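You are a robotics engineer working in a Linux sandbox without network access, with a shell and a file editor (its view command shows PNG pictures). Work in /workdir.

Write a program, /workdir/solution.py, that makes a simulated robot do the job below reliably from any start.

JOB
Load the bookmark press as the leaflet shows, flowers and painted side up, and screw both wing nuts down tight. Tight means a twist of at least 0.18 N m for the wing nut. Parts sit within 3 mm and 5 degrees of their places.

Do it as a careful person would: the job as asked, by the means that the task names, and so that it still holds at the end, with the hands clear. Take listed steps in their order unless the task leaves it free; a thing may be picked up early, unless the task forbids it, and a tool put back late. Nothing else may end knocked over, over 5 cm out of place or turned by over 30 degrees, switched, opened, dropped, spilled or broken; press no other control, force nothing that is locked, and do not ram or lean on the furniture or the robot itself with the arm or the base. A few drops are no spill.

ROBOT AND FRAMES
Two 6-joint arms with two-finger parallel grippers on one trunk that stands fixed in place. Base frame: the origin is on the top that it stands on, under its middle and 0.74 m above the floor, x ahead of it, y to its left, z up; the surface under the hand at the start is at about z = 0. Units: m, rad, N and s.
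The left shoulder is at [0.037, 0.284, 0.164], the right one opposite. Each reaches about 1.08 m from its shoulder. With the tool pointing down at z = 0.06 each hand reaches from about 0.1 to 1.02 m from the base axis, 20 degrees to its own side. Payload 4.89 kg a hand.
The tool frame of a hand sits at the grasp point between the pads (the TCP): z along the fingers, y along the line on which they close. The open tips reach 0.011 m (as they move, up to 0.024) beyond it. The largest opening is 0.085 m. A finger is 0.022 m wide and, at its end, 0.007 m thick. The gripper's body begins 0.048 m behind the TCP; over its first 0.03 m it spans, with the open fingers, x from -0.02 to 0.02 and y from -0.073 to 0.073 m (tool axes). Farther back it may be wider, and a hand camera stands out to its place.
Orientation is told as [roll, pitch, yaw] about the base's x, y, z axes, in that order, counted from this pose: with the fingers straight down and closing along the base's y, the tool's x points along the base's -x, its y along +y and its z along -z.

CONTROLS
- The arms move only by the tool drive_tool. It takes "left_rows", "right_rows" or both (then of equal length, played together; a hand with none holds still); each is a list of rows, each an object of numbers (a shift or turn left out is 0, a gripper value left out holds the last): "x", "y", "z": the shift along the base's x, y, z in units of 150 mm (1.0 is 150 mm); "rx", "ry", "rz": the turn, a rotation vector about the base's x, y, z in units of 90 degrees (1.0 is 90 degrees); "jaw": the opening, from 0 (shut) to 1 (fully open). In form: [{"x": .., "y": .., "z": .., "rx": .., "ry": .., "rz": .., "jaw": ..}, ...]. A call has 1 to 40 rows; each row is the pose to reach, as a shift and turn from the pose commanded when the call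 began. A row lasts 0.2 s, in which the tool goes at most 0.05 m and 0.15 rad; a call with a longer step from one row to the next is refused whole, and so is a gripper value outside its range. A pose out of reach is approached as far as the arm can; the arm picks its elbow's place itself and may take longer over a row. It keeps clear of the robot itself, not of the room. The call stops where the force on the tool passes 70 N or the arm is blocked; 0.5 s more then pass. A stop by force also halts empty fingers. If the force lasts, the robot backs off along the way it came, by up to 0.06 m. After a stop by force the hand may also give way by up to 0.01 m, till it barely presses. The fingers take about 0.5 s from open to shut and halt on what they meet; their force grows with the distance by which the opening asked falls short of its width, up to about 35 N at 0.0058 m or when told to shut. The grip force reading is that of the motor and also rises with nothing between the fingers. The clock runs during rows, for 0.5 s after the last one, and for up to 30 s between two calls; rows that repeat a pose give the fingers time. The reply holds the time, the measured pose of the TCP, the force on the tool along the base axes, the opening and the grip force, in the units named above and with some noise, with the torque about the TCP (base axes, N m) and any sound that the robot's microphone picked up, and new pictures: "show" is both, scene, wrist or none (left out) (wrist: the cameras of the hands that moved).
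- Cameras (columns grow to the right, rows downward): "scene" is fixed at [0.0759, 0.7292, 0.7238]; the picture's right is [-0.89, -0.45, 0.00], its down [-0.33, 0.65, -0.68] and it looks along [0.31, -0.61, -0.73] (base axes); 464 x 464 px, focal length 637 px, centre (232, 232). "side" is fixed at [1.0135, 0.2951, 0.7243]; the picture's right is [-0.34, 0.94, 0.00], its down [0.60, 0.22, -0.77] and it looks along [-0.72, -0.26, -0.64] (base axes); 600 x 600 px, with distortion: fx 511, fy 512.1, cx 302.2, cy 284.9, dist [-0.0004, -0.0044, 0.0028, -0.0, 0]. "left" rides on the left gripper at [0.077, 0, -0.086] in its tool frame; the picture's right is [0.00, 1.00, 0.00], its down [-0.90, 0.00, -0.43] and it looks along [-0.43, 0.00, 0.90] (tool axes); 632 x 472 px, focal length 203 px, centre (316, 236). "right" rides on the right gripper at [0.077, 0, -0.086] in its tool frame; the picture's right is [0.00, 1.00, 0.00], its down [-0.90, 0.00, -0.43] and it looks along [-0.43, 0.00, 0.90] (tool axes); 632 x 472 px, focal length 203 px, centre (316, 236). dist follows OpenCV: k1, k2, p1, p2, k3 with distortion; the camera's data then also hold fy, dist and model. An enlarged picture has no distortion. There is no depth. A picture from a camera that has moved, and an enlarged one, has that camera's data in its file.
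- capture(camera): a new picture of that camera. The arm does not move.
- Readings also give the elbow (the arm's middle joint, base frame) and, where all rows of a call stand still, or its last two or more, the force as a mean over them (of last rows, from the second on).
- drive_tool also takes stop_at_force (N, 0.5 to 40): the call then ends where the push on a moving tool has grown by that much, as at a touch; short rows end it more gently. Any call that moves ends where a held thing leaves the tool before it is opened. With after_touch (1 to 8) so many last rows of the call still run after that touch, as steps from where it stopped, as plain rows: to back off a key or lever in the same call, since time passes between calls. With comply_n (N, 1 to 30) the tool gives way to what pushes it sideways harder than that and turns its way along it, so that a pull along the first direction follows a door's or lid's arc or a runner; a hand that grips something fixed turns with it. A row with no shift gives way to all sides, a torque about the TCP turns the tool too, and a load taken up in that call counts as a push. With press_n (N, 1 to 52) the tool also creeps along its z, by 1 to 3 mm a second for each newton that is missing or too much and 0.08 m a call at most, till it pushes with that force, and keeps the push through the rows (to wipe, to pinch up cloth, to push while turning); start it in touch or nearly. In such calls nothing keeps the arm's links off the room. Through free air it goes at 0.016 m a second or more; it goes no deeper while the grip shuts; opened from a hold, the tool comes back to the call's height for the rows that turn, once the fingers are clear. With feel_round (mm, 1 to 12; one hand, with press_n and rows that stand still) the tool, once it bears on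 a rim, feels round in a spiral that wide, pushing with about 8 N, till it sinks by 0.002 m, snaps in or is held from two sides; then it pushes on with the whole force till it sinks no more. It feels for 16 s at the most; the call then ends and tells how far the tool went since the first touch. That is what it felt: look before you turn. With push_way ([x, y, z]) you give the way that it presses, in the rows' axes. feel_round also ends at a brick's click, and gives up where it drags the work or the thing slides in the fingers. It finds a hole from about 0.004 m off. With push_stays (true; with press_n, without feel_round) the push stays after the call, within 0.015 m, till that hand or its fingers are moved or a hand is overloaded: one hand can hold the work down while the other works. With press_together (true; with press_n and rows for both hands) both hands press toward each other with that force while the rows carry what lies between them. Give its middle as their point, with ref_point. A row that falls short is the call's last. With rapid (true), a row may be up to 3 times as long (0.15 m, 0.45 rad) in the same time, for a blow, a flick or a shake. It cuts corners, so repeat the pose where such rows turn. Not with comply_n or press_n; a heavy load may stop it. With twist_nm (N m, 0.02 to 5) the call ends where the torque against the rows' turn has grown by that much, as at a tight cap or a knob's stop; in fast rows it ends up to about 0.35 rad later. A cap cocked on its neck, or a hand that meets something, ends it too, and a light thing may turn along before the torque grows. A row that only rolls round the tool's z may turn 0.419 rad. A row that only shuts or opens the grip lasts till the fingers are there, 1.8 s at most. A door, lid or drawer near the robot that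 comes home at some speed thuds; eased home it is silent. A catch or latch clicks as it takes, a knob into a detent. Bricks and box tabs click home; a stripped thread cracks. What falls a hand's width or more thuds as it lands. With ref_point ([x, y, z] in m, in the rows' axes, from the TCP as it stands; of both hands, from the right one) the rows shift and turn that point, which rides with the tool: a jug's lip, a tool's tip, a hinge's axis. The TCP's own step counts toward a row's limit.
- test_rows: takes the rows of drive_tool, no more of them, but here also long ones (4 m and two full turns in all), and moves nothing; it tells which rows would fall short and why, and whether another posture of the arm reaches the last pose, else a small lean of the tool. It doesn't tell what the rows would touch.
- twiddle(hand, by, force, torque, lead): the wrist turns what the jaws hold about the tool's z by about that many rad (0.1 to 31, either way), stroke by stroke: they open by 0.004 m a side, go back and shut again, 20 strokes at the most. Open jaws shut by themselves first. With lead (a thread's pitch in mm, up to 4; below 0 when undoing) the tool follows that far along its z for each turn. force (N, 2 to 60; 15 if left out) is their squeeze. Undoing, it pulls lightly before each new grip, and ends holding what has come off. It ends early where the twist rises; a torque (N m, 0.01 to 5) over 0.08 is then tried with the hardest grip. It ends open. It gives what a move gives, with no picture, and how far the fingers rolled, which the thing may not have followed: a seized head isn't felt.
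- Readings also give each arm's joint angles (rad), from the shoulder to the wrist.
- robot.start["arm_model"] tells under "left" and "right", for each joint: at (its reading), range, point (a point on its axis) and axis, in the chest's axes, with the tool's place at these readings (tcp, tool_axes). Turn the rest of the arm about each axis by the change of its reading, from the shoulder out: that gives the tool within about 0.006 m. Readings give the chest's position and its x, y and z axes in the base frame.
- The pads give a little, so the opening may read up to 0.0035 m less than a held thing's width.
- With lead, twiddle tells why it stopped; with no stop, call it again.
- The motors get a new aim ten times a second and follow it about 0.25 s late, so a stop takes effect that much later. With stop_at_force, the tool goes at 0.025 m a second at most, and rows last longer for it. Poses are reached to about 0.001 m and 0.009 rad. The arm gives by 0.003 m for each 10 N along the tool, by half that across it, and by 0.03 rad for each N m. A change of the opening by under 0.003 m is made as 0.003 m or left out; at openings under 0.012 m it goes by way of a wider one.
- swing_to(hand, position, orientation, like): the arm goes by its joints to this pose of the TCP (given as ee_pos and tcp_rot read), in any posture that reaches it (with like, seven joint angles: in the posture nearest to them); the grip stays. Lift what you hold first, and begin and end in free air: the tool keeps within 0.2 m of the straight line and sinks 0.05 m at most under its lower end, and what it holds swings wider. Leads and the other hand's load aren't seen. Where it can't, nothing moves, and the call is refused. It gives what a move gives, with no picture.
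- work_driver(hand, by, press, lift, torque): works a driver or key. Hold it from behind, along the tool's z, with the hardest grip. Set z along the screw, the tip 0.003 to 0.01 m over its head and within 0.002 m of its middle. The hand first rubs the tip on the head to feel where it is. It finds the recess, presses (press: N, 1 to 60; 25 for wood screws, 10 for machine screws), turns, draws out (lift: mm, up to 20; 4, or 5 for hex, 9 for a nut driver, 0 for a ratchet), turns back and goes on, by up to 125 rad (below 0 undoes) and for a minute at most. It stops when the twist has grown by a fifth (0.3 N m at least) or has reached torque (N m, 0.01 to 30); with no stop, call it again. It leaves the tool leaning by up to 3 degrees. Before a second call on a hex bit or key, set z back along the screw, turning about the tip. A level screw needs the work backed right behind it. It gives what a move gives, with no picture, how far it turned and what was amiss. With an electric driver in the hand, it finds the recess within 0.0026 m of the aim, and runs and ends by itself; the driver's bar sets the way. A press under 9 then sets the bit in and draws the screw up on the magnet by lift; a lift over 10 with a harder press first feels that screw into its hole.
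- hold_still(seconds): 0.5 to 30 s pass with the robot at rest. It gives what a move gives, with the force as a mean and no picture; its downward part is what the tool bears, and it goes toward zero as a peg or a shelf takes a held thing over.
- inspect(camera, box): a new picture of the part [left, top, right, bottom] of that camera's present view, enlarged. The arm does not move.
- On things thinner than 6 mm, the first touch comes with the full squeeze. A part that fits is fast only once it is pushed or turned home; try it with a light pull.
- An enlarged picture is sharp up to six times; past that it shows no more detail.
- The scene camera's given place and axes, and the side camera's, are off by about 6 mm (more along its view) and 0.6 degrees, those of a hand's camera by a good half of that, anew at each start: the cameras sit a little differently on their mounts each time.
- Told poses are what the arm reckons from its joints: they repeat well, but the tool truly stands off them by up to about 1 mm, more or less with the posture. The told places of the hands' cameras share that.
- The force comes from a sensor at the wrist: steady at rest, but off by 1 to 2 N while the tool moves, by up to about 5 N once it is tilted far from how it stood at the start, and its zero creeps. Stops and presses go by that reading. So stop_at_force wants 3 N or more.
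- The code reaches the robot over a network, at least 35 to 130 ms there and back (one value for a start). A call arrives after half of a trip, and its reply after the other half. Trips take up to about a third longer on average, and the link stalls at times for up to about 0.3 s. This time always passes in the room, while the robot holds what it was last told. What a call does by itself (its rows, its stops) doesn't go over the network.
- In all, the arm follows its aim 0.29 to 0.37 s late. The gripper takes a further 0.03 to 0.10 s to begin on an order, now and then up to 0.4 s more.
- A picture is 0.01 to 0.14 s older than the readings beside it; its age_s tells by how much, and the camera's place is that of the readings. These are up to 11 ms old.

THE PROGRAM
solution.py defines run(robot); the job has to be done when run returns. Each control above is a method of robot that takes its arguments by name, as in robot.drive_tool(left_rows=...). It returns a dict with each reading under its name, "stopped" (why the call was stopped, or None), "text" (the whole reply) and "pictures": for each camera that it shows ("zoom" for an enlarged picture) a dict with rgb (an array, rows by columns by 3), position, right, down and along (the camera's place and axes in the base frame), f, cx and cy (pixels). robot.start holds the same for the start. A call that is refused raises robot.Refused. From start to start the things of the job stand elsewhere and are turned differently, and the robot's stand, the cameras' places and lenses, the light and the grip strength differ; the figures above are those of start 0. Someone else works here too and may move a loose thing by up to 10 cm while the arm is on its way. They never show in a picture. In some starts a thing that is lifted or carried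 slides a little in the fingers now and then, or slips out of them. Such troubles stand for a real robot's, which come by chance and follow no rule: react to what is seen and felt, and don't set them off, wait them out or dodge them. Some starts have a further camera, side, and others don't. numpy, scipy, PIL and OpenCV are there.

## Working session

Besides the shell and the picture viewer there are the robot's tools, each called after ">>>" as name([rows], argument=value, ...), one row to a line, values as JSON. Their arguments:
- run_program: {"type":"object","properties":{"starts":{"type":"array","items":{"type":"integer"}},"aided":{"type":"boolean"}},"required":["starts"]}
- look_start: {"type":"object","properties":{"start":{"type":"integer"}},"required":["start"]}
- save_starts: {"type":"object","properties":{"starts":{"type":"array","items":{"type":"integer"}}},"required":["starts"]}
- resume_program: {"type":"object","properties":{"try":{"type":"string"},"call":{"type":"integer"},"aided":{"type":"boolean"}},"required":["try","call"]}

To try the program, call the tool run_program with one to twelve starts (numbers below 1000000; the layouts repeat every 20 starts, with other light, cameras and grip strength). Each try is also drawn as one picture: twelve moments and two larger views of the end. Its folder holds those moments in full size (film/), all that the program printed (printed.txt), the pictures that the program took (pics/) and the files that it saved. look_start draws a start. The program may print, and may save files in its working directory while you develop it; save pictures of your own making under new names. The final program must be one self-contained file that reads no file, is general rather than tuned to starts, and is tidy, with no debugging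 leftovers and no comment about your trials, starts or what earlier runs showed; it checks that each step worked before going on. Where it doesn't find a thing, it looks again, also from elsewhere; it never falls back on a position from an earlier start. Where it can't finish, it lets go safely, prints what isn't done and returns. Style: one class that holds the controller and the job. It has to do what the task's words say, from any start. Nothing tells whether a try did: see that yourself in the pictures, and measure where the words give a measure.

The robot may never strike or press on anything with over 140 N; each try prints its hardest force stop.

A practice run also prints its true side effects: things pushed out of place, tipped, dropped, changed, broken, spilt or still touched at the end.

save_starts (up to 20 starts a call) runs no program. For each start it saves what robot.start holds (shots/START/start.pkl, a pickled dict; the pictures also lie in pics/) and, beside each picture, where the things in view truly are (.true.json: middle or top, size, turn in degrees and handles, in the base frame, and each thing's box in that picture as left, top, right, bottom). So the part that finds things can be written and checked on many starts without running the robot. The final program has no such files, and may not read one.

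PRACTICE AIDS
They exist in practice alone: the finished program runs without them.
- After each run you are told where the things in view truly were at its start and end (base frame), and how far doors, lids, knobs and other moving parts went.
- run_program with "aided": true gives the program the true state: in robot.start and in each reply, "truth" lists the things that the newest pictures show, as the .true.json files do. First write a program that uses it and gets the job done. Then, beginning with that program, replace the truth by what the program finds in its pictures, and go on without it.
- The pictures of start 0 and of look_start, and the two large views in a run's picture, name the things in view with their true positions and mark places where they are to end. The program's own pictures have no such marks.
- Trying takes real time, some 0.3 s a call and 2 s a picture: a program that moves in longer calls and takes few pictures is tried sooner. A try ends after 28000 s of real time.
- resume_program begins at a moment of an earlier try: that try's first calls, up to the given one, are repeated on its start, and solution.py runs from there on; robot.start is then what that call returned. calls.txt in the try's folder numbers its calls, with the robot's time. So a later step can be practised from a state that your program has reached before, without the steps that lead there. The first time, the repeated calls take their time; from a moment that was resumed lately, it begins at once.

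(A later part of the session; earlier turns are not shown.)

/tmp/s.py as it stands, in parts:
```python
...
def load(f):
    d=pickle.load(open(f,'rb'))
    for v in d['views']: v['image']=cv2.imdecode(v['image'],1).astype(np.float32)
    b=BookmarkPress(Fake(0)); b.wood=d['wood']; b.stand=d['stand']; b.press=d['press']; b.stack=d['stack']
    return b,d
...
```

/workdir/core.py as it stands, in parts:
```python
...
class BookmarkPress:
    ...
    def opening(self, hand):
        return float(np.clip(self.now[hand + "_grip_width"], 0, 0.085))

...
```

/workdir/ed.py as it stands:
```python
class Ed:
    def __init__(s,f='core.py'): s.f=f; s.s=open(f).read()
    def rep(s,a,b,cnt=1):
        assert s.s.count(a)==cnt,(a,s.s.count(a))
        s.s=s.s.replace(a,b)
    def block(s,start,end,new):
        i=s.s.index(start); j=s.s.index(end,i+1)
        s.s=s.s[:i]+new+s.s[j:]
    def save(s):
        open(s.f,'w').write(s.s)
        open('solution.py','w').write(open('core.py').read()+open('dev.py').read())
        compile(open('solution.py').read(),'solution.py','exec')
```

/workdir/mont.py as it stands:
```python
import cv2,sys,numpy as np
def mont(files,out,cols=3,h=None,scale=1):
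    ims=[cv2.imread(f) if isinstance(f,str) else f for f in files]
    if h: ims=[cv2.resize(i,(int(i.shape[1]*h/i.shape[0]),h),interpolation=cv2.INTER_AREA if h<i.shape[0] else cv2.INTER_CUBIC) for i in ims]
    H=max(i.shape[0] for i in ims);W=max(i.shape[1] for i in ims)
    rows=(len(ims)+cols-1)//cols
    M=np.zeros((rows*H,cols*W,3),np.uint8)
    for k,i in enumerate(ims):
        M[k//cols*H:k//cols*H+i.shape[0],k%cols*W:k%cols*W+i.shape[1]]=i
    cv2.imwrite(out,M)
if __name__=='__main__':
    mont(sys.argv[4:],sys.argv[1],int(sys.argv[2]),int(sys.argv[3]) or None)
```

>>> run_program(starts=[401,403,409,405], aided=true)

```text
start 401: the program ran to its end; ended at 1390 s after 1003 calls; force stops 0; side effects: none; picture: runs/051_start401/film.png
truly, at the start (base frame, m): bookmark press base middle [0.302, 0.061, 0.031], turned -112.0 degrees; corrugated card middle [0.313, 0.275, 0.021], turned 0.0 degrees; pansy blotter middle [0.334, -0.338, 0.022], turned 4.0 degrees; corrugated card middle [0.329, -0.254, 0.021], turned 4.0 degrees; daisy blotter middle [0.314, 0.443, 0.022], turned 0.0 degrees; corrugated card middle [0.314, 0.359, 0.021], turned 0.0 degrees; painted press board middle [0.324, -0.17, 0.025], turned 4.0 degrees; wing nut middle [0.102, 0.225, 0.007], turned -131.0 degrees; wing nut middle [0.37, -0.081, 0.007], turned 98.0 degrees; bookmark press leaflet middle [0.563, 0.036, 0.133], turned -88.0 degrees; blotter rest board middle [0.296, -0.256, 0.01], turned -86.0 degrees; pencil sharpener crank middle [0.887, -0.21, 0.119], turned to -0.0 degrees (shut 0.0, open 360.0); bud vase middle [0.8, 0.0, 0.067], turned 0.0 degrees; brush washer plug middle [0.774, 0.2, 0.06], turned 90.0 degrees; paint tube middle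 [0.89, -0.07, 0.064], turned 80.0 degrees; card rest board middle [0.281, 0.359, 0.01], turned -90.0 degrees
truly, at the end (base frame, m): bookmark press base middle [0.303, 0.062, 0.031], turned -113.0 degrees; corrugated card middle [0.303, 0.062, 0.04], turned 68.0 degrees; pansy blotter middle [0.303, 0.063, 0.026], turned 67.0 degrees; corrugated card middle [0.303, 0.063, 0.022], turned 67.0 degrees; daisy blotter middle [0.303, 0.062, 0.035], turned 67.0 degrees; corrugated card middle [0.304, 0.063, 0.031], turned 67.0 degrees; painted press board middle [0.303, 0.062, 0.048], turned 67.0 degrees; wing nut middle [0.334, 0.134, 0.063], turned -48.0 degrees; wing nut middle [0.273, -0.01, 0.063], turned -47.0 degrees
truly, parts that move: pencil sharpener crank turns from 0 (shut) to 360 (open) degrees: -0 at the start, -0 to -0 on the way, -0 at the end
The press is loaded and both wing nuts are tight.
820 set_down: row 29 (right hand): SLIP; the comma; 991 take_nut: row 4 (right hand): SLIP; the comman

start 403: the program ran to its end; ended at 1207 s after 864 calls; force stops 0; side effects: none; picture: runs/051_start403/film.png
truly, at the start (base frame, m): bookmark press base middle [0.352, 0.046, 0.031], turned 134.0 degrees; corrugated card middle [0.337, 0.251, 0.021], turned 0.0 degrees; pansy blotter middle [0.379, -0.305, 0.022], turned 15.0 degrees; corrugated card middle [0.357, -0.224, 0.021], turned 15.0 degrees; daisy blotter middle [0.336, 0.419, 0.022], turned 0.0 degrees; corrugated card middle [0.336, 0.335, 0.021], turned 0.0 degrees; painted press board middle [0.335, -0.143, 0.025], turned 15.0 degrees; wing nut middle [0.171, 0.272, 0.016], turned -18.0 degrees; wing nut middle [0.162, -0.167, 0.016], turned -58.0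 degrees; bookmark press leaflet middle [0.61, 0.073, 0.133], turned -89.0 degrees; card rest board middle [0.303, 0.335, 0.01], turned -90.0 degrees; pencil sharpener crank middle [0.937, -0.21, 0.119], turned to -0.0 degrees (shut 0.0, open 360.0); pencil sharpener shavings tray middle [0.876, -0.21, 0.021], slid to 0.0 (shut 0.0, open 0.055); blotter rest board middle [0.325, -0.233, 0.01], turned -75.0 degrees; bud vase middle [0.85, 0.0, 0.067], turned 0.0 degrees
truly, at the end (base frame, m): bookmark press base middle [0.353, 0.048, 0.031], turned 134.0 degrees; corrugated card middle [0.354, 0.047, 0.031], turned -46.0 degrees; pansy blotter middle [0.353, 0.048, 0.026], turned -46.0 degrees; corrugated card middle [0.353, 0.048, 0.022], turned -46.0 degrees; daisy blotter middle [0.354, 0.047, 0.035], turned -46.0 degrees; corrugated card middle [0.355, 0.048, 0.04], turned -46.0 degrees; painted press board middle [0.354, 0.048, 0.048], turned -45.0 degrees; wing nut middle [0.299, 0.104, 0.063], turned -44.0 degrees; wing nut middle [0.408, -0.008, 0.063], turned 131.0 degrees
truly, parts that move: pencil sharpener crank turns from 0 (shut) to 360 (open) degrees: -0 at the start, -0 to -0 on the way, -0 at the end; pencil sharpener shavings tray slides from 0 (shut) to 55 (open) mm: 0 at the start, 0 to 0 on the way, 0 at the end
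The press is loaded and both wing nuts are tight.
500 take_nut: the wing nut is no longer where it w

start 409: the program ran to its end; ended at 1161 s after 824 calls; force stops 0; side effects: none; picture: runs/051_start409/film.png
truly, at the start (base frame, m): bookmark press base middle [0.27, -0.071, 0.031], turned -2.0 degrees; corrugated card middle [0.33, 0.154, 0.021], turned 2.0 degrees; pansy blotter middle [0.338, -0.419, 0.022], turned 0.0 degrees; corrugated card middle [0.338, -0.335, 0.021], turned 0.0 degrees; daisy blotter middle [0.325, 0.322, 0.022], turned 2.0 degrees; corrugated card middle [0.327, 0.238, 0.021], turned 2.0 degrees; painted press board middle [0.338, -0.251, 0.025], turned 0.0 degrees; wing nut middle [0.115, 0.159, 0.007], turned 87.0 degrees; wing nut middle [0.386, -0.481, 0.007], turned -144.0 degrees; bookmark press leaflet middle [0.557, -0.05, 0.133], turned -90.0 degrees; blotter rest board middle [0.305, -0.335, 0.01], turned -90.0 degrees; card rest board middle [0.294, 0.237, 0.01], turned -88.0 degrees
truly, at the end (base frame, m): bookmark press base middle [0.27, -0.07, 0.031], turned -4.0 degrees; corrugated card middle [0.27, -0.07, 0.031], turned -4.0 degrees; pansy blotter middle [0.27, -0.07, 0.026], turned -4.0 degrees; corrugated card middle [0.271, -0.07, 0.022], turned -4.0 degrees; daisy blotter middle [0.271, -0.07, 0.035], turned -4.0 degrees; corrugated card middle [0.271, -0.07, 0.04], turned -4.0 degrees; painted press board middle [0.27, -0.071, 0.048], turned -4.0 degrees; wing nut middle [0.192, -0.065, 0.063], turned -51.0 degrees; wing nut middle [0.348, -0.075, 0.063], turned -48.0 degrees
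The press is loaded and both wing nuts are tight.
123 slip_on: row 11 (right hand): SLIP; the comman

start 405: the program ran to its end; ended at 1194 s after 788 calls; force stops 0; side effects: none; picture: runs/051_start405/film.png
truly, at the start (base frame, m): bookmark press base middle [0.29, 0.061, 0.031], turned 159.0 degrees; corrugated card middle [0.371, 0.235, 0.021], turned 9.0 degrees; pansy blotter middle [0.375, -0.327, 0.022], turned 4.0 degrees; corrugated card middle [0.369, -0.243, 0.021], turned 4.0 degrees; daisy blotter middle [0.344, 0.401, 0.022], turned 9.0 degrees; corrugated card middle [0.358, 0.318, 0.021], turned 9.0 degrees; painted press board middle [0.362, -0.159, 0.025], turned 4.0 degrees; wing nut middle [0.384, 0.487, 0.007], turned 83.0 degrees; wing nut middle [0.219, -0.128, 0.011], turned 8.0 degrees; bookmark press leaflet middle [0.616, 0.008, 0.133], turned -91.0 degrees; brush washer plug middle [0.824, 0.2, 0.06], turned 90.0 degrees; pencil sharpener crank middle [0.937, -0.21, 0.119], turned to -0.0 degrees (shut 0.0, open 360.0); card rest board middle [0.325, 0.313, 0.01], turned -81.0 degrees; blotter rest board middle [0.336, -0.246, 0.01], turned -86.0 degrees
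truly, at the end (base frame, m): bookmark press base middle [0.29, 0.059, 0.031], turned 157.0 degrees; corrugated card middle [0.289, 0.059, 0.031], turned -22.0 degrees; pansy blotter middle [0.289, 0.059, 0.026], turned -22.0 degrees; corrugated card middle [0.289, 0.059, 0.022], turned -22.0 degrees; daisy blotter middle [0.289, 0.059, 0.035], turned -22.0 degrees; corrugated card middle [0.289, 0.058, 0.04], turned -22.0 degrees; painted press board middle [0.289, 0.058, 0.048], turned -23.0 degrees; wing nut middle [0.218, 0.089, 0.063], turned -52.0 degrees; wing nut middle [0.362, 0.029, 0.063], turned -47.0 degrees; card rest board middle [0.325, 0.313, 0.01], turned -81.0 degrees
truly, parts that move: pencil sharpener crank turns from 0 (shut) to 360 (open) degrees: -0 at the start, -0 to -0 on the way, -0 at the end
The press is loaded and both wing nuts are tight.
537 take_nut: the right hand does not hold its par
```

```bash
cd /workdir && cat > tl.py <<'EOF'
import sys,glob,json,cv2,numpy as np,re
from mont import mont
run,t0,t1=sys.argv[1],float(sys.argv[2]),float(sys.argv[3]); kind=sys.argv[4] if len(sys.argv)>4 else 'zoom'
h=int(sys.argv[5]) if len(sys.argv)>5 else 110
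calls=[l.split() for l in open(f'runs/{run}/calls.txt')]
pc=[(int(c[0]),float(c[1]),c[3]) for c in calls if c[3] in('capture','inspect')]
fs=sorted([f for f in glob.glob(f'runs/{run}/pics/*.png') if '/000_' not in f],key=lambda f:int(f.split('/')[-1].split('_')[0]))
print(len(pc),len(fs))
tiles=[]
for (n,t,k),f in zip(pc,fs):
    if t0<=t<=t1 and (kind=='all' or (kind=='zoom')==('zoom' in f)):
        c=json.load(open(f[:-4]+'.json')); im=cv2.imread(f); im=cv2.resize(im,(h*4//3,h),interpolation=cv2.INTER_AREA)
        cv2.putText(im,f'{t:.0f} #{n}',(2,12),0,0.42,(0,0,255),1); cv2.putText(im,'%.2f %.2f %.2f'%tuple(c['position']),(2,h-4),0,0.36,(0,255,255),1); tiles.append(im)
print(len(tiles)); mont(tiles,'tl.png',1480//(h*4//3))
EOF
python3 tl.py 050_start401 400 1120
```

```text
309 309
53
```

View /workdir/tl.png

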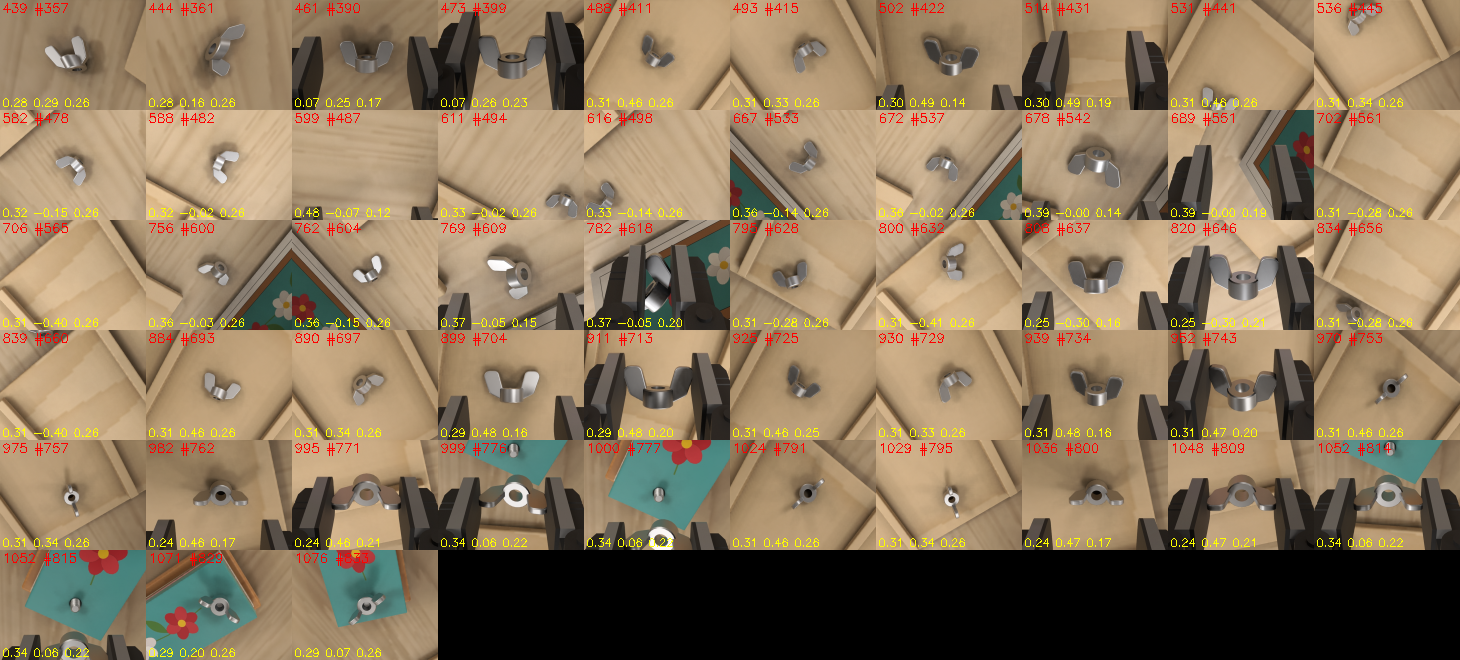

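```bash
cd /workdir && sed -n 1213,1376p core.py; sed -n 420,442p runs/050_start401/calls.txt
```

```text
    # ------------------------------------------------------------ the nuts

    def steel_spots(self, views):
        """Places of small grey things on the table and on the press, the likeliest first."""
        found = []
        for on_press in (False, True):
            middle, grey, count = np.array([0.35, self.middle, 0.01 + on_press * self.stack_top()]), 0, 1e-3
            for view in views:
                image, valid, points = top_view(view, middle, 0.6, 0.003)
                valid &= norm(points[..., :2] - view["camera"][:2, 3], axis=2) < 0.38
                tints = chroma(image) - self.wood[view["hand"]]
                likeness = np.exp(-0.5 * (norm(tints - TINT["steel"], axis=2) / 0.1) ** 2)
                grey, count = grey + valid * likeness, count + valid
            grey = (grey / count).astype(np.float32)
            spots = cv2.GaussianBlur(grey, (0, 0), 2) - 1.5 * cv2.GaussianBlur(grey, (0, 0), 8)
            peaks = (spots == cv2.dilate(spots, np.ones((13, 13)))) & (spots > 0.04)
            for place, strength in zip(points[peaks], spots[peaks]):
                ahead, aside = apply(inv(self.leaflet), place)[:2]
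                off_press = np.max(np.abs(apply(inv(self.press), place))[:2] - (0.1, 0.035))
                on_table = place[0] > 0.05 and abs(place[1] - self.middle) < 0.57 and ahead < 0.19 * (abs(aside) > 0.22)
                if on_table and (off_press < 0) == on_press:
                    found.append((strength * (1 if off_press > 0.015 else 0.3), place))
        return [place for _, place in sorted(found, key=lambda spot: -spot[0])[:16]]

    def best_nut(self, views, starts, freedom):
        return max((fit(views, self.nut, start, freedom, 0.0015) for start in starts),
                   key=lambda result: result[1], default=(None, 0))

    def examine(self, place, attitudes):
        """(pose, support) of what looks most like a nut near this place, from two enlarged pictures."""
        guesses = [frame(place, rot(UP * yaw * DEG) @ rot([slope * DEG, 0, 0]) @ rot(UP * roll * DEG))
                   for slope, roll in attitudes for yaw in range(0, 360 if slope % 180 else 180, 12)]
        views, zooms, sightings = [], [], []
        for view in self.look_twice(place):
            views.append(view)
            zooms.append(self.magnify(view, place, 0.08))
            matches = itertools.islice(search(zooms[-1], self.nut, guesses, 0.02, 0.0007), 16)
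            fits = [fit(zooms[-1:], self.nut, match, (0.005,) * 3 + (0.2,) * 3, 0.0015) for match in matches]
            sightings.append([pose for pose, _ in sorted(fits, key=lambda result: -result[1])[:4]])
        starts, eyes = [], [zoom["camera"][:3, 3] for zoom in zooms]
        for pair in itertools.product(*sightings):
            rays = np.column_stack([pose[:3, 3] - eye for pose, eye in zip(pair, eyes)])
            lengths = np.linalg.lstsq(rays * [1, -1], eyes[1] - eyes[0], rcond=None)[0]
            starts += [frame((sum(eyes) + rays @ lengths) / 2, pose[:3, :3]) for pose in pair]
        self.see_board(views, place)
        return self.best_nut(zooms, starts, (0.005,) * 3 + (0.2,) * 3)

    def find_nut(self):
        """The pose of a nut that is not yet on its way down a bolt, looked for where it was last and then all over."""
        def places():
            """Yield where to look, and what support ends the search there."""
            if self.last_place is not None:
                below = self.last_place * [1, 1, 0]
                yield below + UP * (0.008 + lift_over(below[None], self.clutter())), 0.4
            views = [view for hand in self.hands_for([0, 0]) for view in self.survey(hand, OVERVIEW)]
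            self.see_press(views[::len(OVERVIEW)])
            yield from zip(self.steel_spots(views), itertools.count(0.52, -0.02))

        best, best_support = None, 0
        for place, enough in places():
            nut, support = self.examine(place, NUT_ATTITUDES)
            if support > 0.4 and all(norm(nut[:3, 3] - self.bolt(end)) > 0.015 for end in self.nuts):
                afloat = room(apply(nut, self.nut["edges"][:, 0]), self.clutter())
                support *= self.trust(nut)
                if abs(afloat) < 0.0035 and support > best_support:
                    best, best_support = shifted(nut, -afloat * UP), support
            if best_support > enough:
                break
        if best is None:
            raise RuntimeError("no loose wing nut was found")
        self.last_place = best[:3, 3]
        return best

    @staticmethod
    def ways_to_set_down(held):
        """(cost, yaw, pitch), best first: leave the nut standing, or else lying on its boss where it is easily had."""
        ways = []
        for pitch, yaw in itertools.product(range(-20, 71, 3), (0, -90, 90)):
            slope = tilt(tool_at([0, 0, 0], 0, pitch * DEG) @ held) / DEG
            cost = slope + abs(yaw) / 3 if slope < 37 else 140 + 2 * abs(slope - 94) - abs(yaw) / 3
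            ways.append((cost + abs(pitch) / 10, yaw * DEG, pitch * DEG))
        return sorted(ways)

    def nut_pinches(self, nut):
        """(cost, tool's pose) of the pinches across the wing tips that the hand has room for, the best first."""
        solids, reach, pinches = self.clutter(), finger_reach(NUT_OPENING), []
        tips = apply(nut, [[[x * NUT_SPAN / 2, y * 0.001, 0.006] for y in (-1, 1)] for x in (-1, 1)])
        for side, skew, pitch in itertools.product((-1, 1), (0, -10, 10), (0, -10, -20, 20, 35, 50)):
            roll, choices = -side * np.arcsin(nut[2, 0]), []
            yaw, bank = heading(nut) + (90 * side + skew) * DEG, roll - np.clip(roll, -0.35, 0.35)
            axes = tool_at([0, 0, 0], yaw, pitch * DEG, bank)
            for offset in (0, -0.002, 0.002, -0.004, 0.004, -0.006, 0.006):
                tool = shifted(axes, tips.mean((0, 1)) - apply(axes, [offset, 0, reach - 0.004]))
                points = apply(tool, gripper_points(NUT_OPENING))
                tool = shifted(tool, UP * max(lift_over(points, solids), -np.ptp(tips[..., 2].mean(1)) / 2))
                x, _, z = apply(inv(tool), tips).T
                overlap = np.minimum(0.009 - np.abs(x), reach - z).max(0).min()
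                choices.append((overlap - abs(offset) / 10, tool))
            overlap, tool = max(choices, key=lambda choice: choice[0])
            held = inv(tool) @ nut
            effort = -100 if held[2, 2] < -np.cos(5 * DEG) else self.ways_to_set_down(held)[0][0]
            risk = 3 * abs(skew) + abs(pitch) / 3 + 100 * np.exp(-max(overlap, 0) / 0.0012)
            pinches += [(effort + risk * (1 + len(self.misses)), tool)] * int(overlap > 0.0005)
        return sorted(pinches, key=lambda pinch: pinch[0])

    def nut_grabs(self, nut):
        """(cost, tool's pose) of grips on any part of a nut, also leaning away from the arm's base, the best first."""
        solids, body, outward = self.clutter(), apply(nut, self.nut["edges"][:, 0]), self.from_base(nut[:3, 3])
        grabs = []
        for yaw, lean in itertools.product(range(0, 360, 15), (0, 16, 32)):
            axes = frame(axes=rot(np.cross(UP, outward) / norm(outward) * lean * DEG)) @ tool_at([0, 0, 0], yaw * DEG)
            choices = []
            for offset in np.linspace(-0.009, 0.009, 7):
                tool = shifted(axes, nut[:3, 3] - apply(axes, [offset, 0, finger_reach(NUT_OPENING) - 0.007]))
                tool = shifted(tool, UP * max(lift_over(apply(tool, gripper_points(NUT_OPENING)), solids), -0.004))
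                x, y, z = apply(inv(tool), body).T
                share = np.mean((np.abs(x) < 0.01) & (z < finger_reach(NUT_OPENING) - 0.001))
                choices.append((share * (np.abs(y).max() < NUT_OPENING / 2 - 0.0015), tool))
            share, tool = max(choices, key=lambda choice: choice[0])
            grabs += [(lean - 200 * share, tool)] * int(share > 0.2)
        return sorted(grabs, key=lambda grab: grab[0])

    def nut_grips(self, nut):
        """Lists of about equally good grips on a nut: pinches before grabs, and what has just failed last."""
        ranks = {}
        for kind, grips in enumerate((self.nut_pinches(nut), self.nut_grabs(nut))):
            for cost, tool in grips:
                failed = sum(gap(tool, old)[0] < 0.015 and abs(tool[:3, 1] @ old[:3, 1]) > 0.8 for old in self.misses)
                ranks.setdefault((failed, kind, (cost - grips[0][0]) // 60), []).append(tool)
        return [ranks[rank] for rank in sorted(ranks)]

    def take_nut(self, nut):
        """Grip a nut and lift it. Returns the hand and the nut's pose in the tool's frame."""
        place = nut[:3, 3]
        choices = [(hand, tool) for grips in self.nut_grips(nut) for hand in self.hands_for(place) for tool in grips]
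        for hand, tool in choices:
            path = self.plan(self.choose(hand, place), shifted(tool, 0.04 * UP), tool, opening=NUT_OPENING)
            if path:
                break
        else:
            self.decoys.append(place)
            raise RuntimeError("the wing nut is out of reach")
        self.grip(hand, NUT_OPENING)
        self.go(hand, path)
        zoom = self.magnify(self.look(hand), place, 0.05)
        starts = [nut, *itertools.islice(search(zoom, self.nut, [nut], 0.005, 0.0005), 2)]
        seen, support = self.best_nut([zoom], starts, (0.0007,) * 3 + (0.03,) * 3)
        self.misses.append(tool)
        if support < 0.36:
            self.decoys.append(place)
            raise RuntimeError("the wing nut is no longer where it was")
        tool = shifted(tool, (seen - nut)[:3, 3])
        self.settle(hand, shifted(tool, 0.016 * UP))
        self.lower(hand, shifted(tool, -0.002 * UP))
        if self.pose(hand)[2, 3] > tool[2, 3] + 0.0035:
            raise RuntimeError("the fingers met something beside the wing nut")
        held = self.take_hold(hand, seen, (0.009, NUT_SPAN + 0.004), [seen])
        self.misses = []
        with contextlib.suppress(*MISHAPS):
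            held = self.see_held_nut(self.look(hand), held, 0.5)
        return hand, held

    def ready_for_bolt(self, hand, held):
420 502.2 s drive_tool
421 502.3 s capture
422 502.4 s inspect
423 503.6 s drive_tool
424 504.7 s drive_tool
425 505.8 s drive_tool
426 507.0 s drive_tool
427 510.0 s drive_tool
428 511.9 s drive_tool
429 513.5 s drive_tool
430 513.6 s capture
431 513.6 s inspect
432 513.8 s test_rows
433 519.5 s drive_tool
434 522.1 s drive_tool
435 523.5 s drive_tool
436 525.0 s drive_tool
437 526.6 s drive_tool
438 526.7 s test_rows
439 531.0 s drive_tool
440 531.1 s capture
441 531.4 s inspect
442 532.2 s test_rows
```

```bash
cd /workdir && cat > solution.py <<'EOF'
def run(robot):
    print(robot.start['text'][:900].replace('\n',' | '))
    for i in range(2):
        r=robot.hold_still(seconds=0.5); print(r['left_grip_width'],r['left_grasp_force'],r['stopped'],[l for l in r['text'].split('\n') if not l.startswith(('left','right','chest'))])
        r=robot.capture(camera='left'); print([(t['name'],t['centre'],t['tilt']) for t in r['truth'] if 'nut' in t['name']])
EOF
ls runs/050_start401/pics | grep -n "" | awk -F: '{print $2}' | grep png | sed -n 118,130p; python3 tl.py 050_start401 500 515 all 400
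```

```text
243_left.png
244_zoom.png
245_zoom.png
252_left.png
253_zoom.png
257_left.png
258_zoom.png
259_zoom.png
264_left.png
267_left.png
271_left.png
283_left.png
284_zoom.png
309 309
4
```

>>> resume_program(try="050_start401", call=429, aided=true)

```text
start 401: the program ran to its end; ended at 516 s after 4 calls; force stops 0; side effects: none; picture: runs/052_start401/film.png
truly, at the start (base frame, m): bookmark press base middle [0.302, 0.061, 0.031], turned -112.0 degrees; corrugated card middle [0.313, 0.275, 0.021], turned 0.0 degrees; pansy blotter middle [0.334, -0.338, 0.022], turned 4.0 degrees; corrugated card middle [0.329, -0.254, 0.021], turned 4.0 degrees; daisy blotter middle [0.314, 0.443, 0.022], turned 0.0 degrees; corrugated card middle [0.314, 0.359, 0.021], turned 0.0 degrees; painted press board middle [0.324, -0.17, 0.025], turned 4.0 degrees; wing nut middle [0.102, 0.225, 0.007], turned -131.0 degrees; wing nut middle [0.37, -0.081, 0.007], turned 98.0 degrees; bookmark press leaflet middle [0.563, 0.036, 0.133], turned -88.0 degrees; blotter rest board middle [0.296, -0.256, 0.01], turned -86.0 degrees; pencil sharpener crank middle [0.887, -0.21, 0.119], turned to -0.0 degrees (shut 0.0, open 360.0); bud vase middle [0.8, 0.0, 0.067], turned 0.0 degrees; brush washer plug middle [0.774, 0.2, 0.06], turned 90.0 degrees; paint tube middle [0.89, -0.07, 0.064], turned 80.0 degrees; card rest board middle [0.281, 0.359, 0.01], turned -90.0 degrees
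truly, at the end (base frame, m): bookmark press base middle [0.302, 0.061, 0.031], turned -112.0 degrees; corrugated card middle [0.302, 0.061, 0.04], turned 68.0 degrees; pansy blotter middle [0.301, 0.062, 0.026], turned 67.0 degrees; corrugated card middle [0.302, 0.061, 0.022], turned 68.0 degrees; daisy blotter middle [0.302, 0.061, 0.035], turned 68.0 degrees; corrugated card middle [0.301, 0.061, 0.031], turned 68.0 degrees; painted press board middle [0.302, 0.062, 0.048], turned 68.0 degrees; wing nut middle [0.309, 0.4, 0.015], turned -167.0 degrees; wing nut middle [0.37, -0.081, 0.007], turned 98.0 degrees; card rest board middle [0.283, 0.359, 0.01], turned -91.0 degrees; bookmark press leaflet middle [0.563, 0.036, 0.133], turned -88.0 degrees
truly, parts that move: pencil sharpener crank turns from 0 (shut) to 360 (open) degrees: -0 at the start, -0 to -0 on the way, -0 at the end
clock: 513.5 | left_ee_pos: [0.3036, 0.3971, 0.1199] | left_tcp_rot: [0.002, -0.176, -1.569] | left_ft_force: [0.5, 0.1, -0.7] | left_moment: [-0.04, 0.05, -0.04] | left_grip_width: 0.0269 | left_grasp_force: 0.2 | left_joint angles: [-0.661, -0.679, 0.0, 2.576, 1.789, 1.431, -2.239] | left_elbow: [-0.1461, 0.25, 0.4948] | right_ee_pos: [0.3801, -0.33, 0.45] | right_tcp_rot: [-0.002, 0.002, 0.002] | right_ft_force: [1.3, 1.3, -0.8] | right_moment: [-0.18, 0.21, -0.02] | right_grip_width: 0.0851 | right_grasp_force: 0.0 | right_joint angles: [-0.138, -0.393, 0.0, 1.611, 1.216, 1.574, -0.14] | right_elbow: [-0.1001, -0.391, 0.557] | left joints allow a turn about the tool's z of: [0.698, -5.236] | chest position: [0.0002, 0.0001, 0.1639] | chest axes: [[1.0, 0.0, 0.0], [0.0, 1.0, 0.0], [0.0, 0.0, 1.0]]
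0.0269 0.0 None ['clock: 514.6']
[('wing nut', [0.309, 0.4, 0.015], 118), ('wing nut', [0.37, -0.081, 0.007], 90)]
0.0269 0.0 None ['clock: 515.7']
[('wing nut', [0.309, 0.4, 0.015], 118), ('wing nut', [0.37, -0.081, 0.007], 90)]
```

View /workdir/tl.png

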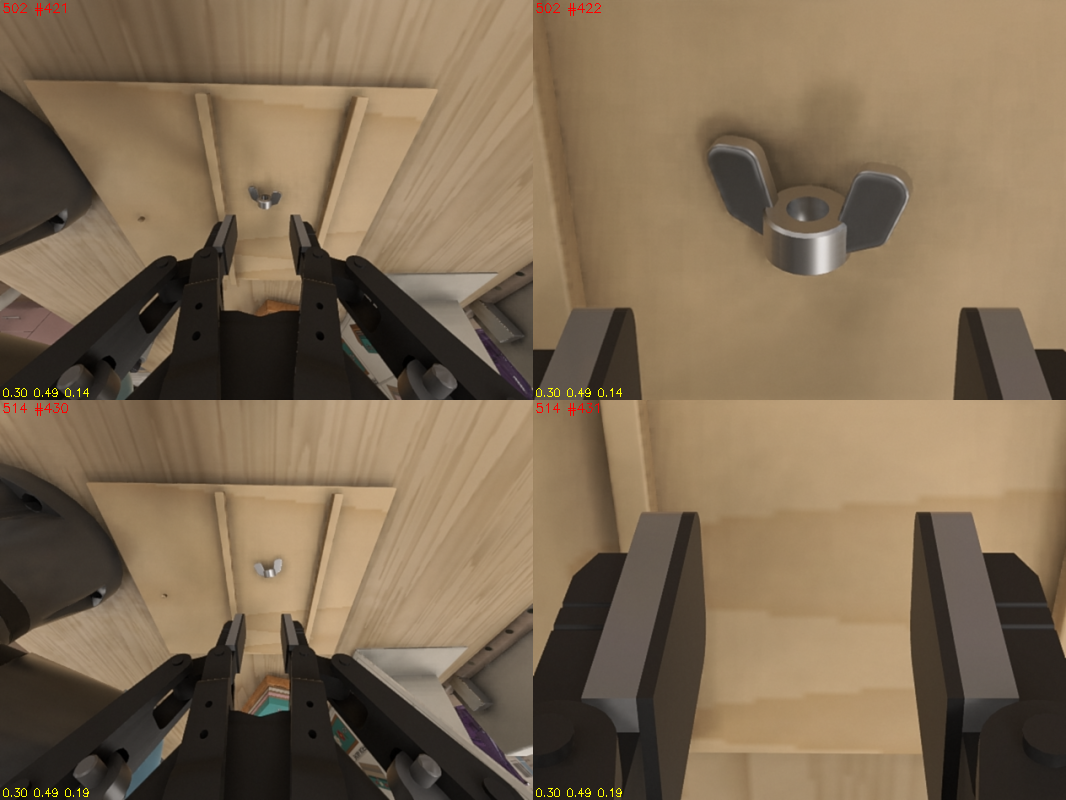

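```bash
cd /workdir && grep -h "HOLD" runs/04*/log.txt runs/051*/log.txt | awk '{print $2,$3}' | sort -k2,2n | head -40 | tr '\n' ';'; echo; grep -h "HOLD" runs/04*/log.txt runs/051*/log.txt | wc -l; sed -n 1053,1134p core.py; python3 tl.py 050_start403 380 1050; cp tl.png tl1.png; python3 tl.py 050_start409 100 1080
```

```text
0.0064 0.0;0.0128 0.0;0.0488 0.0;0.0492 0.0;0.0056 0.1;0.0056 0.1;0.0058 0.1;0.0275 0.1;0.0477 0.1;0.0488 0.1;0.0491 0.1;0.008 0.2;0.0053 2.4;0.0048 10.9;0.0128 13.8;0.056 16.8;0.0561 16.9;0.056 17.0;0.056 17.0;0.056 17.0;0.0559 17.2;0.0559 17.2;0.0559 17.3;0.0562 17.3;0.0562 17.3;0.0562 17.4;0.056 17.5;0.0562 17.5;0.0147 17.6;0.0559 17.6;0.0559 17.6;0.0559 17.6;0.0559 17.6;0.0562 17.6;0.0559 17.7;0.0559 17.8;0.0562 17.8;0.0129 17.9;0.0559 17.9;0.0559 17.9;
460

    def take_sheet(self, kind, sheet):
        """Pinch a sheet and lift it. Returns the hand and the sheet's pose in the tool's frame.

        The open finger tips feel whether there is room beside the sheet; if there is none, it is drawn clear.
        """
        def pinch(depth):
            return sheet @ tool @ frame(depth * UP)

        def look_again():
            views = [self.look(hand)]
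            for match in self.find_slabs(views, kind, [sheet], 0.008, STEADY)[:1]:
                return self.levelled(views, kind, *match)
            self.decoys.append(sheet[:3, 3])
            raise RuntimeError(f"the {kind} is no longer where it was")

        blocked = []
        for hand, (tool, width) in itertools.product(self.hands_for(sheet[:3, 3]), self.pinches(kind, sheet)):
            if any(abs(tool[0, 3] - along) < 0.025 for along in blocked):
                continue
            path = self.plan(self.choose(hand, sheet[:3, 3]), pinch(-0.045), pinch(0.005), opening=width + SLACK)
            if path is None:
                continue
            self.grip(hand, width + SLACK)
            self.go(hand, path)
            sheet = look_again()
            self.settle(hand, pinch(-0.035))
            self.lower(hand, pinch(THICKNESS[kind] + 0.0026))
            if (inv(pinch(0)) @ self.pose(hand))[2, 3] > 0.002 + 0.002 * (abs(pinch(0)[2, 1]) > 0.2):
                self.move(hand, self.pose(hand) @ frame(UP * (finger_reach(width + SLACK) - finger_reach(width))))
                return hand, self.take_hold(hand, sheet, (width - 0.004, width + 0.004), [*self.free_rails, sheet])
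            self.move(hand, pinch(-0.045))
            blocked.append(tool[0, 3])
        self.draw_clear(kind, sheet)
        raise RuntimeError(f"the fingers found no room beside the {kind}")

    def take_by_faces(self, kind, sheet):
        """Pinch a sheet that stands on edge, so that it can be let down onto its back. False if there is no room."""
        place, up, thickness = sheet[:3, 3], np.sign(sheet[2, 1]), THICKNESS[kind]
        opening, foot = thickness + 2 * SLACK, frame([0, -up * SHEET_WIDTH / 2, -thickness])
        rests = [rails @ level(0, 0, 0, turn) @ foot @ frame(axes=rot([up * 50 * DEG, 0, 0])) @ inv(foot)
                 for rails in self.free_rails for turn in (0, np.pi)]
        tips = sheet @ frame([0, up * 0.016, -thickness / 2], rot([up * np.pi / 2, 0, 0]))
        for hand, turn in itertools.product(self.hands_for(place), (0, np.pi)):
            tool = tips @ level(0, 0, -finger_reach(opening), turn)
            if room(apply(tool, gripper_points(opening)), self.clutter()) < 0:
                continue
            path = self.plan(self.choose(hand, place), tool @ frame(-0.035 * UP), tool, opening=opening)
            if path:
                self.grip(hand, opening)
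                self.go(hand, path)
                self.lower(hand, tool, 0.02)
                self.take_hold(hand, sheet, (0.0015, thickness + 0.003), [*rests, sheet])
                self.rise(hand, 0.18)
                return True
        return False

    def hand_over(self, giver, kind, held):
        """Pass a sheet that is held by its back to the other hand, which takes it by its face and holds it level."""
        taker, held = OTHER[giver], self.see_held_sheet(self.look(giver), kind, held)
        tips = apply(held, [np.sign(held[0, 0]) * 0.075, 0, -THICKNESS[kind] / 2])
        pinch = frame(tips, rot([0, 220 * DEG, 0])) @ frame(-finger_reach(SHEET_WIDTH) * UP)
        self.grip(taker, 0.075)
        self.rise(giver, 0.22)
        for x, yaw in itertools.product((0.32, 0.36, 0.28), np.array([90, 105, 75]) * DEG * SIDE[giver]):
            offer = tool_at([x, self.middle, 0.22], yaw, 70 * DEG)
            take, turned = offer @ pinch, tool_at(apply(offer, tips) + 0.02 * UP, yaw, 40 * DEG)
            path = self.plan(giver, offer, offer @ frame(-0.05 * UP))
            if path and self.route(taker, [take @ frame(-0.05 * UP), take, turned]):
                break
        else:
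            raise RuntimeError(f"the hands cannot meet to turn the {kind} over")
        self.go(giver, path)
        self.check_grip(giver)
        self.move(taker, take @ frame(-0.05 * UP))
        self.settle(taker, self.pose(giver) @ pinch)
        face = turned_over(kind, self.pose(giver) @ held)
        self.take_hold(taker, face, (SHEET_WIDTH - 0.004, SHEET_WIDTH + 0.004), self.free_rails)
        self.release(giver)
        self.move(giver, offer @ frame(-0.05 * UP))
        self.park(giver, tucked=True)
        self.move(self.choose(taker), turned)
262 262
45
265 265
95
```

View /workdir/tl1.png

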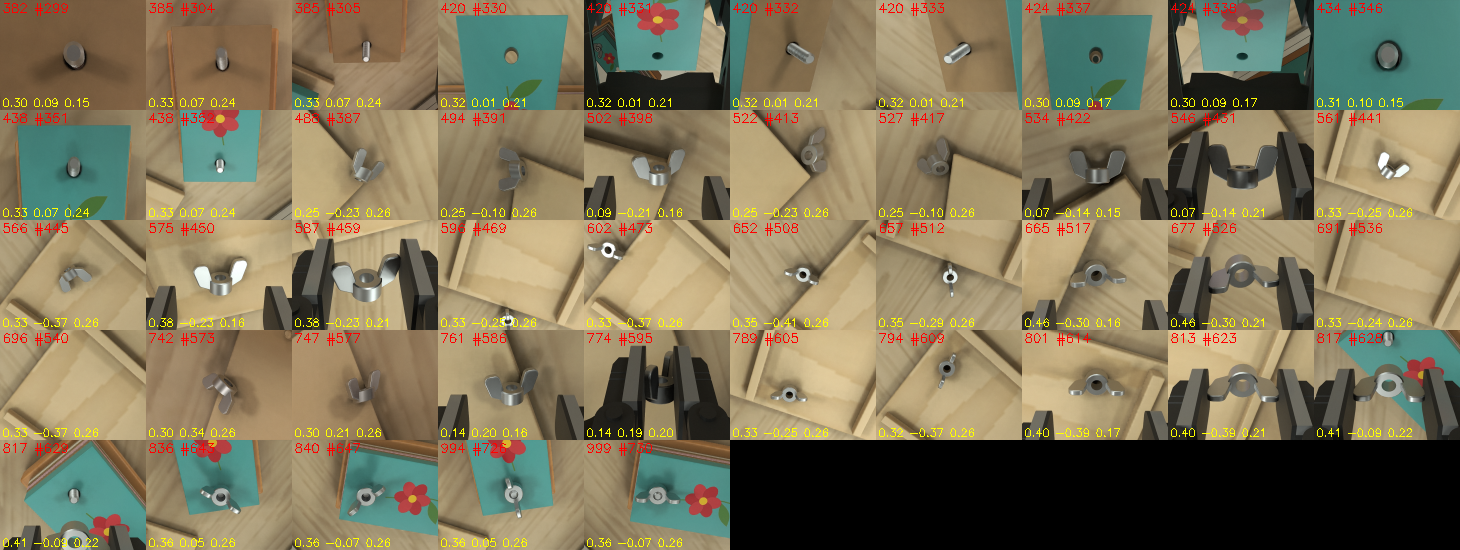

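View /workdir/tl.png

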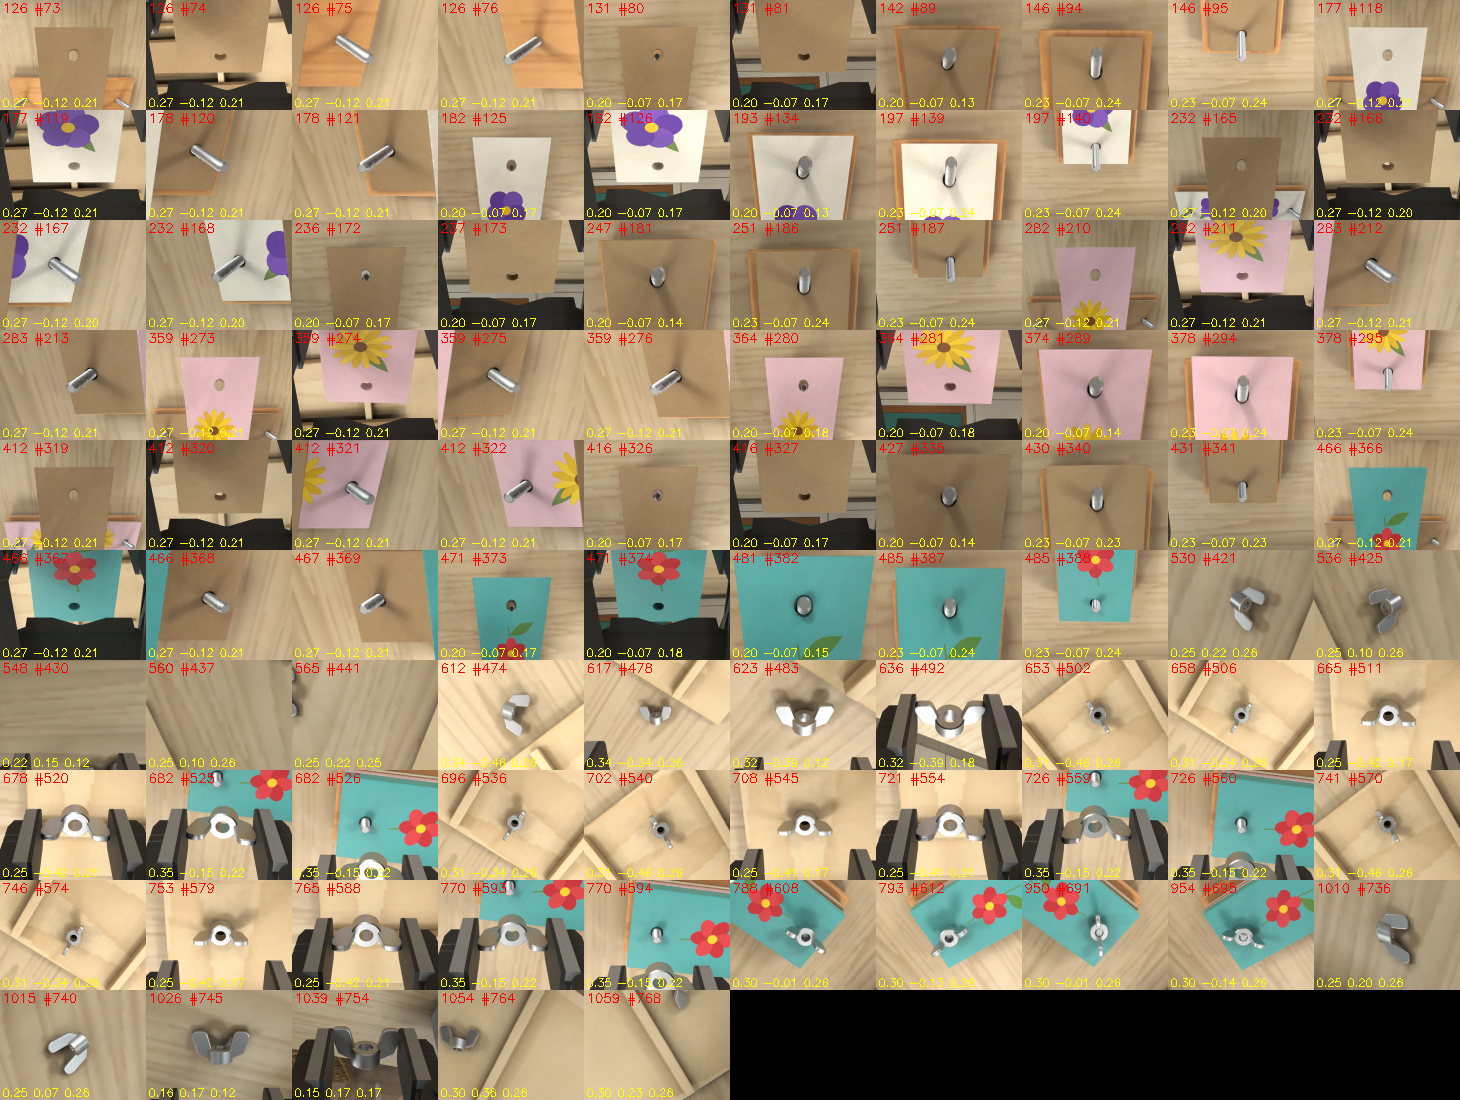

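```bash
cd /workdir && cat > e1.py <<'EOF'
from ed import Ed
e=Ed()
e.rep('''        return hand in self.load and self.load[hand]["widths"][0] < self.opening(hand) < self.load[hand]["widths"][1]
''','''        """Whether the fingers squeeze, at an opening that fits their part."""
        least, most = self.load[hand]["widths"] if hand in self.load else (0, 0)
        return least < self.opening(hand) < most and self.now[hand + "_grasp_force"] > 4
''')
e.save()
EOF
python3 e1.py; grep -n "^SCENARIO" solution.py
```

```text
1712:SCENARIO=None
```

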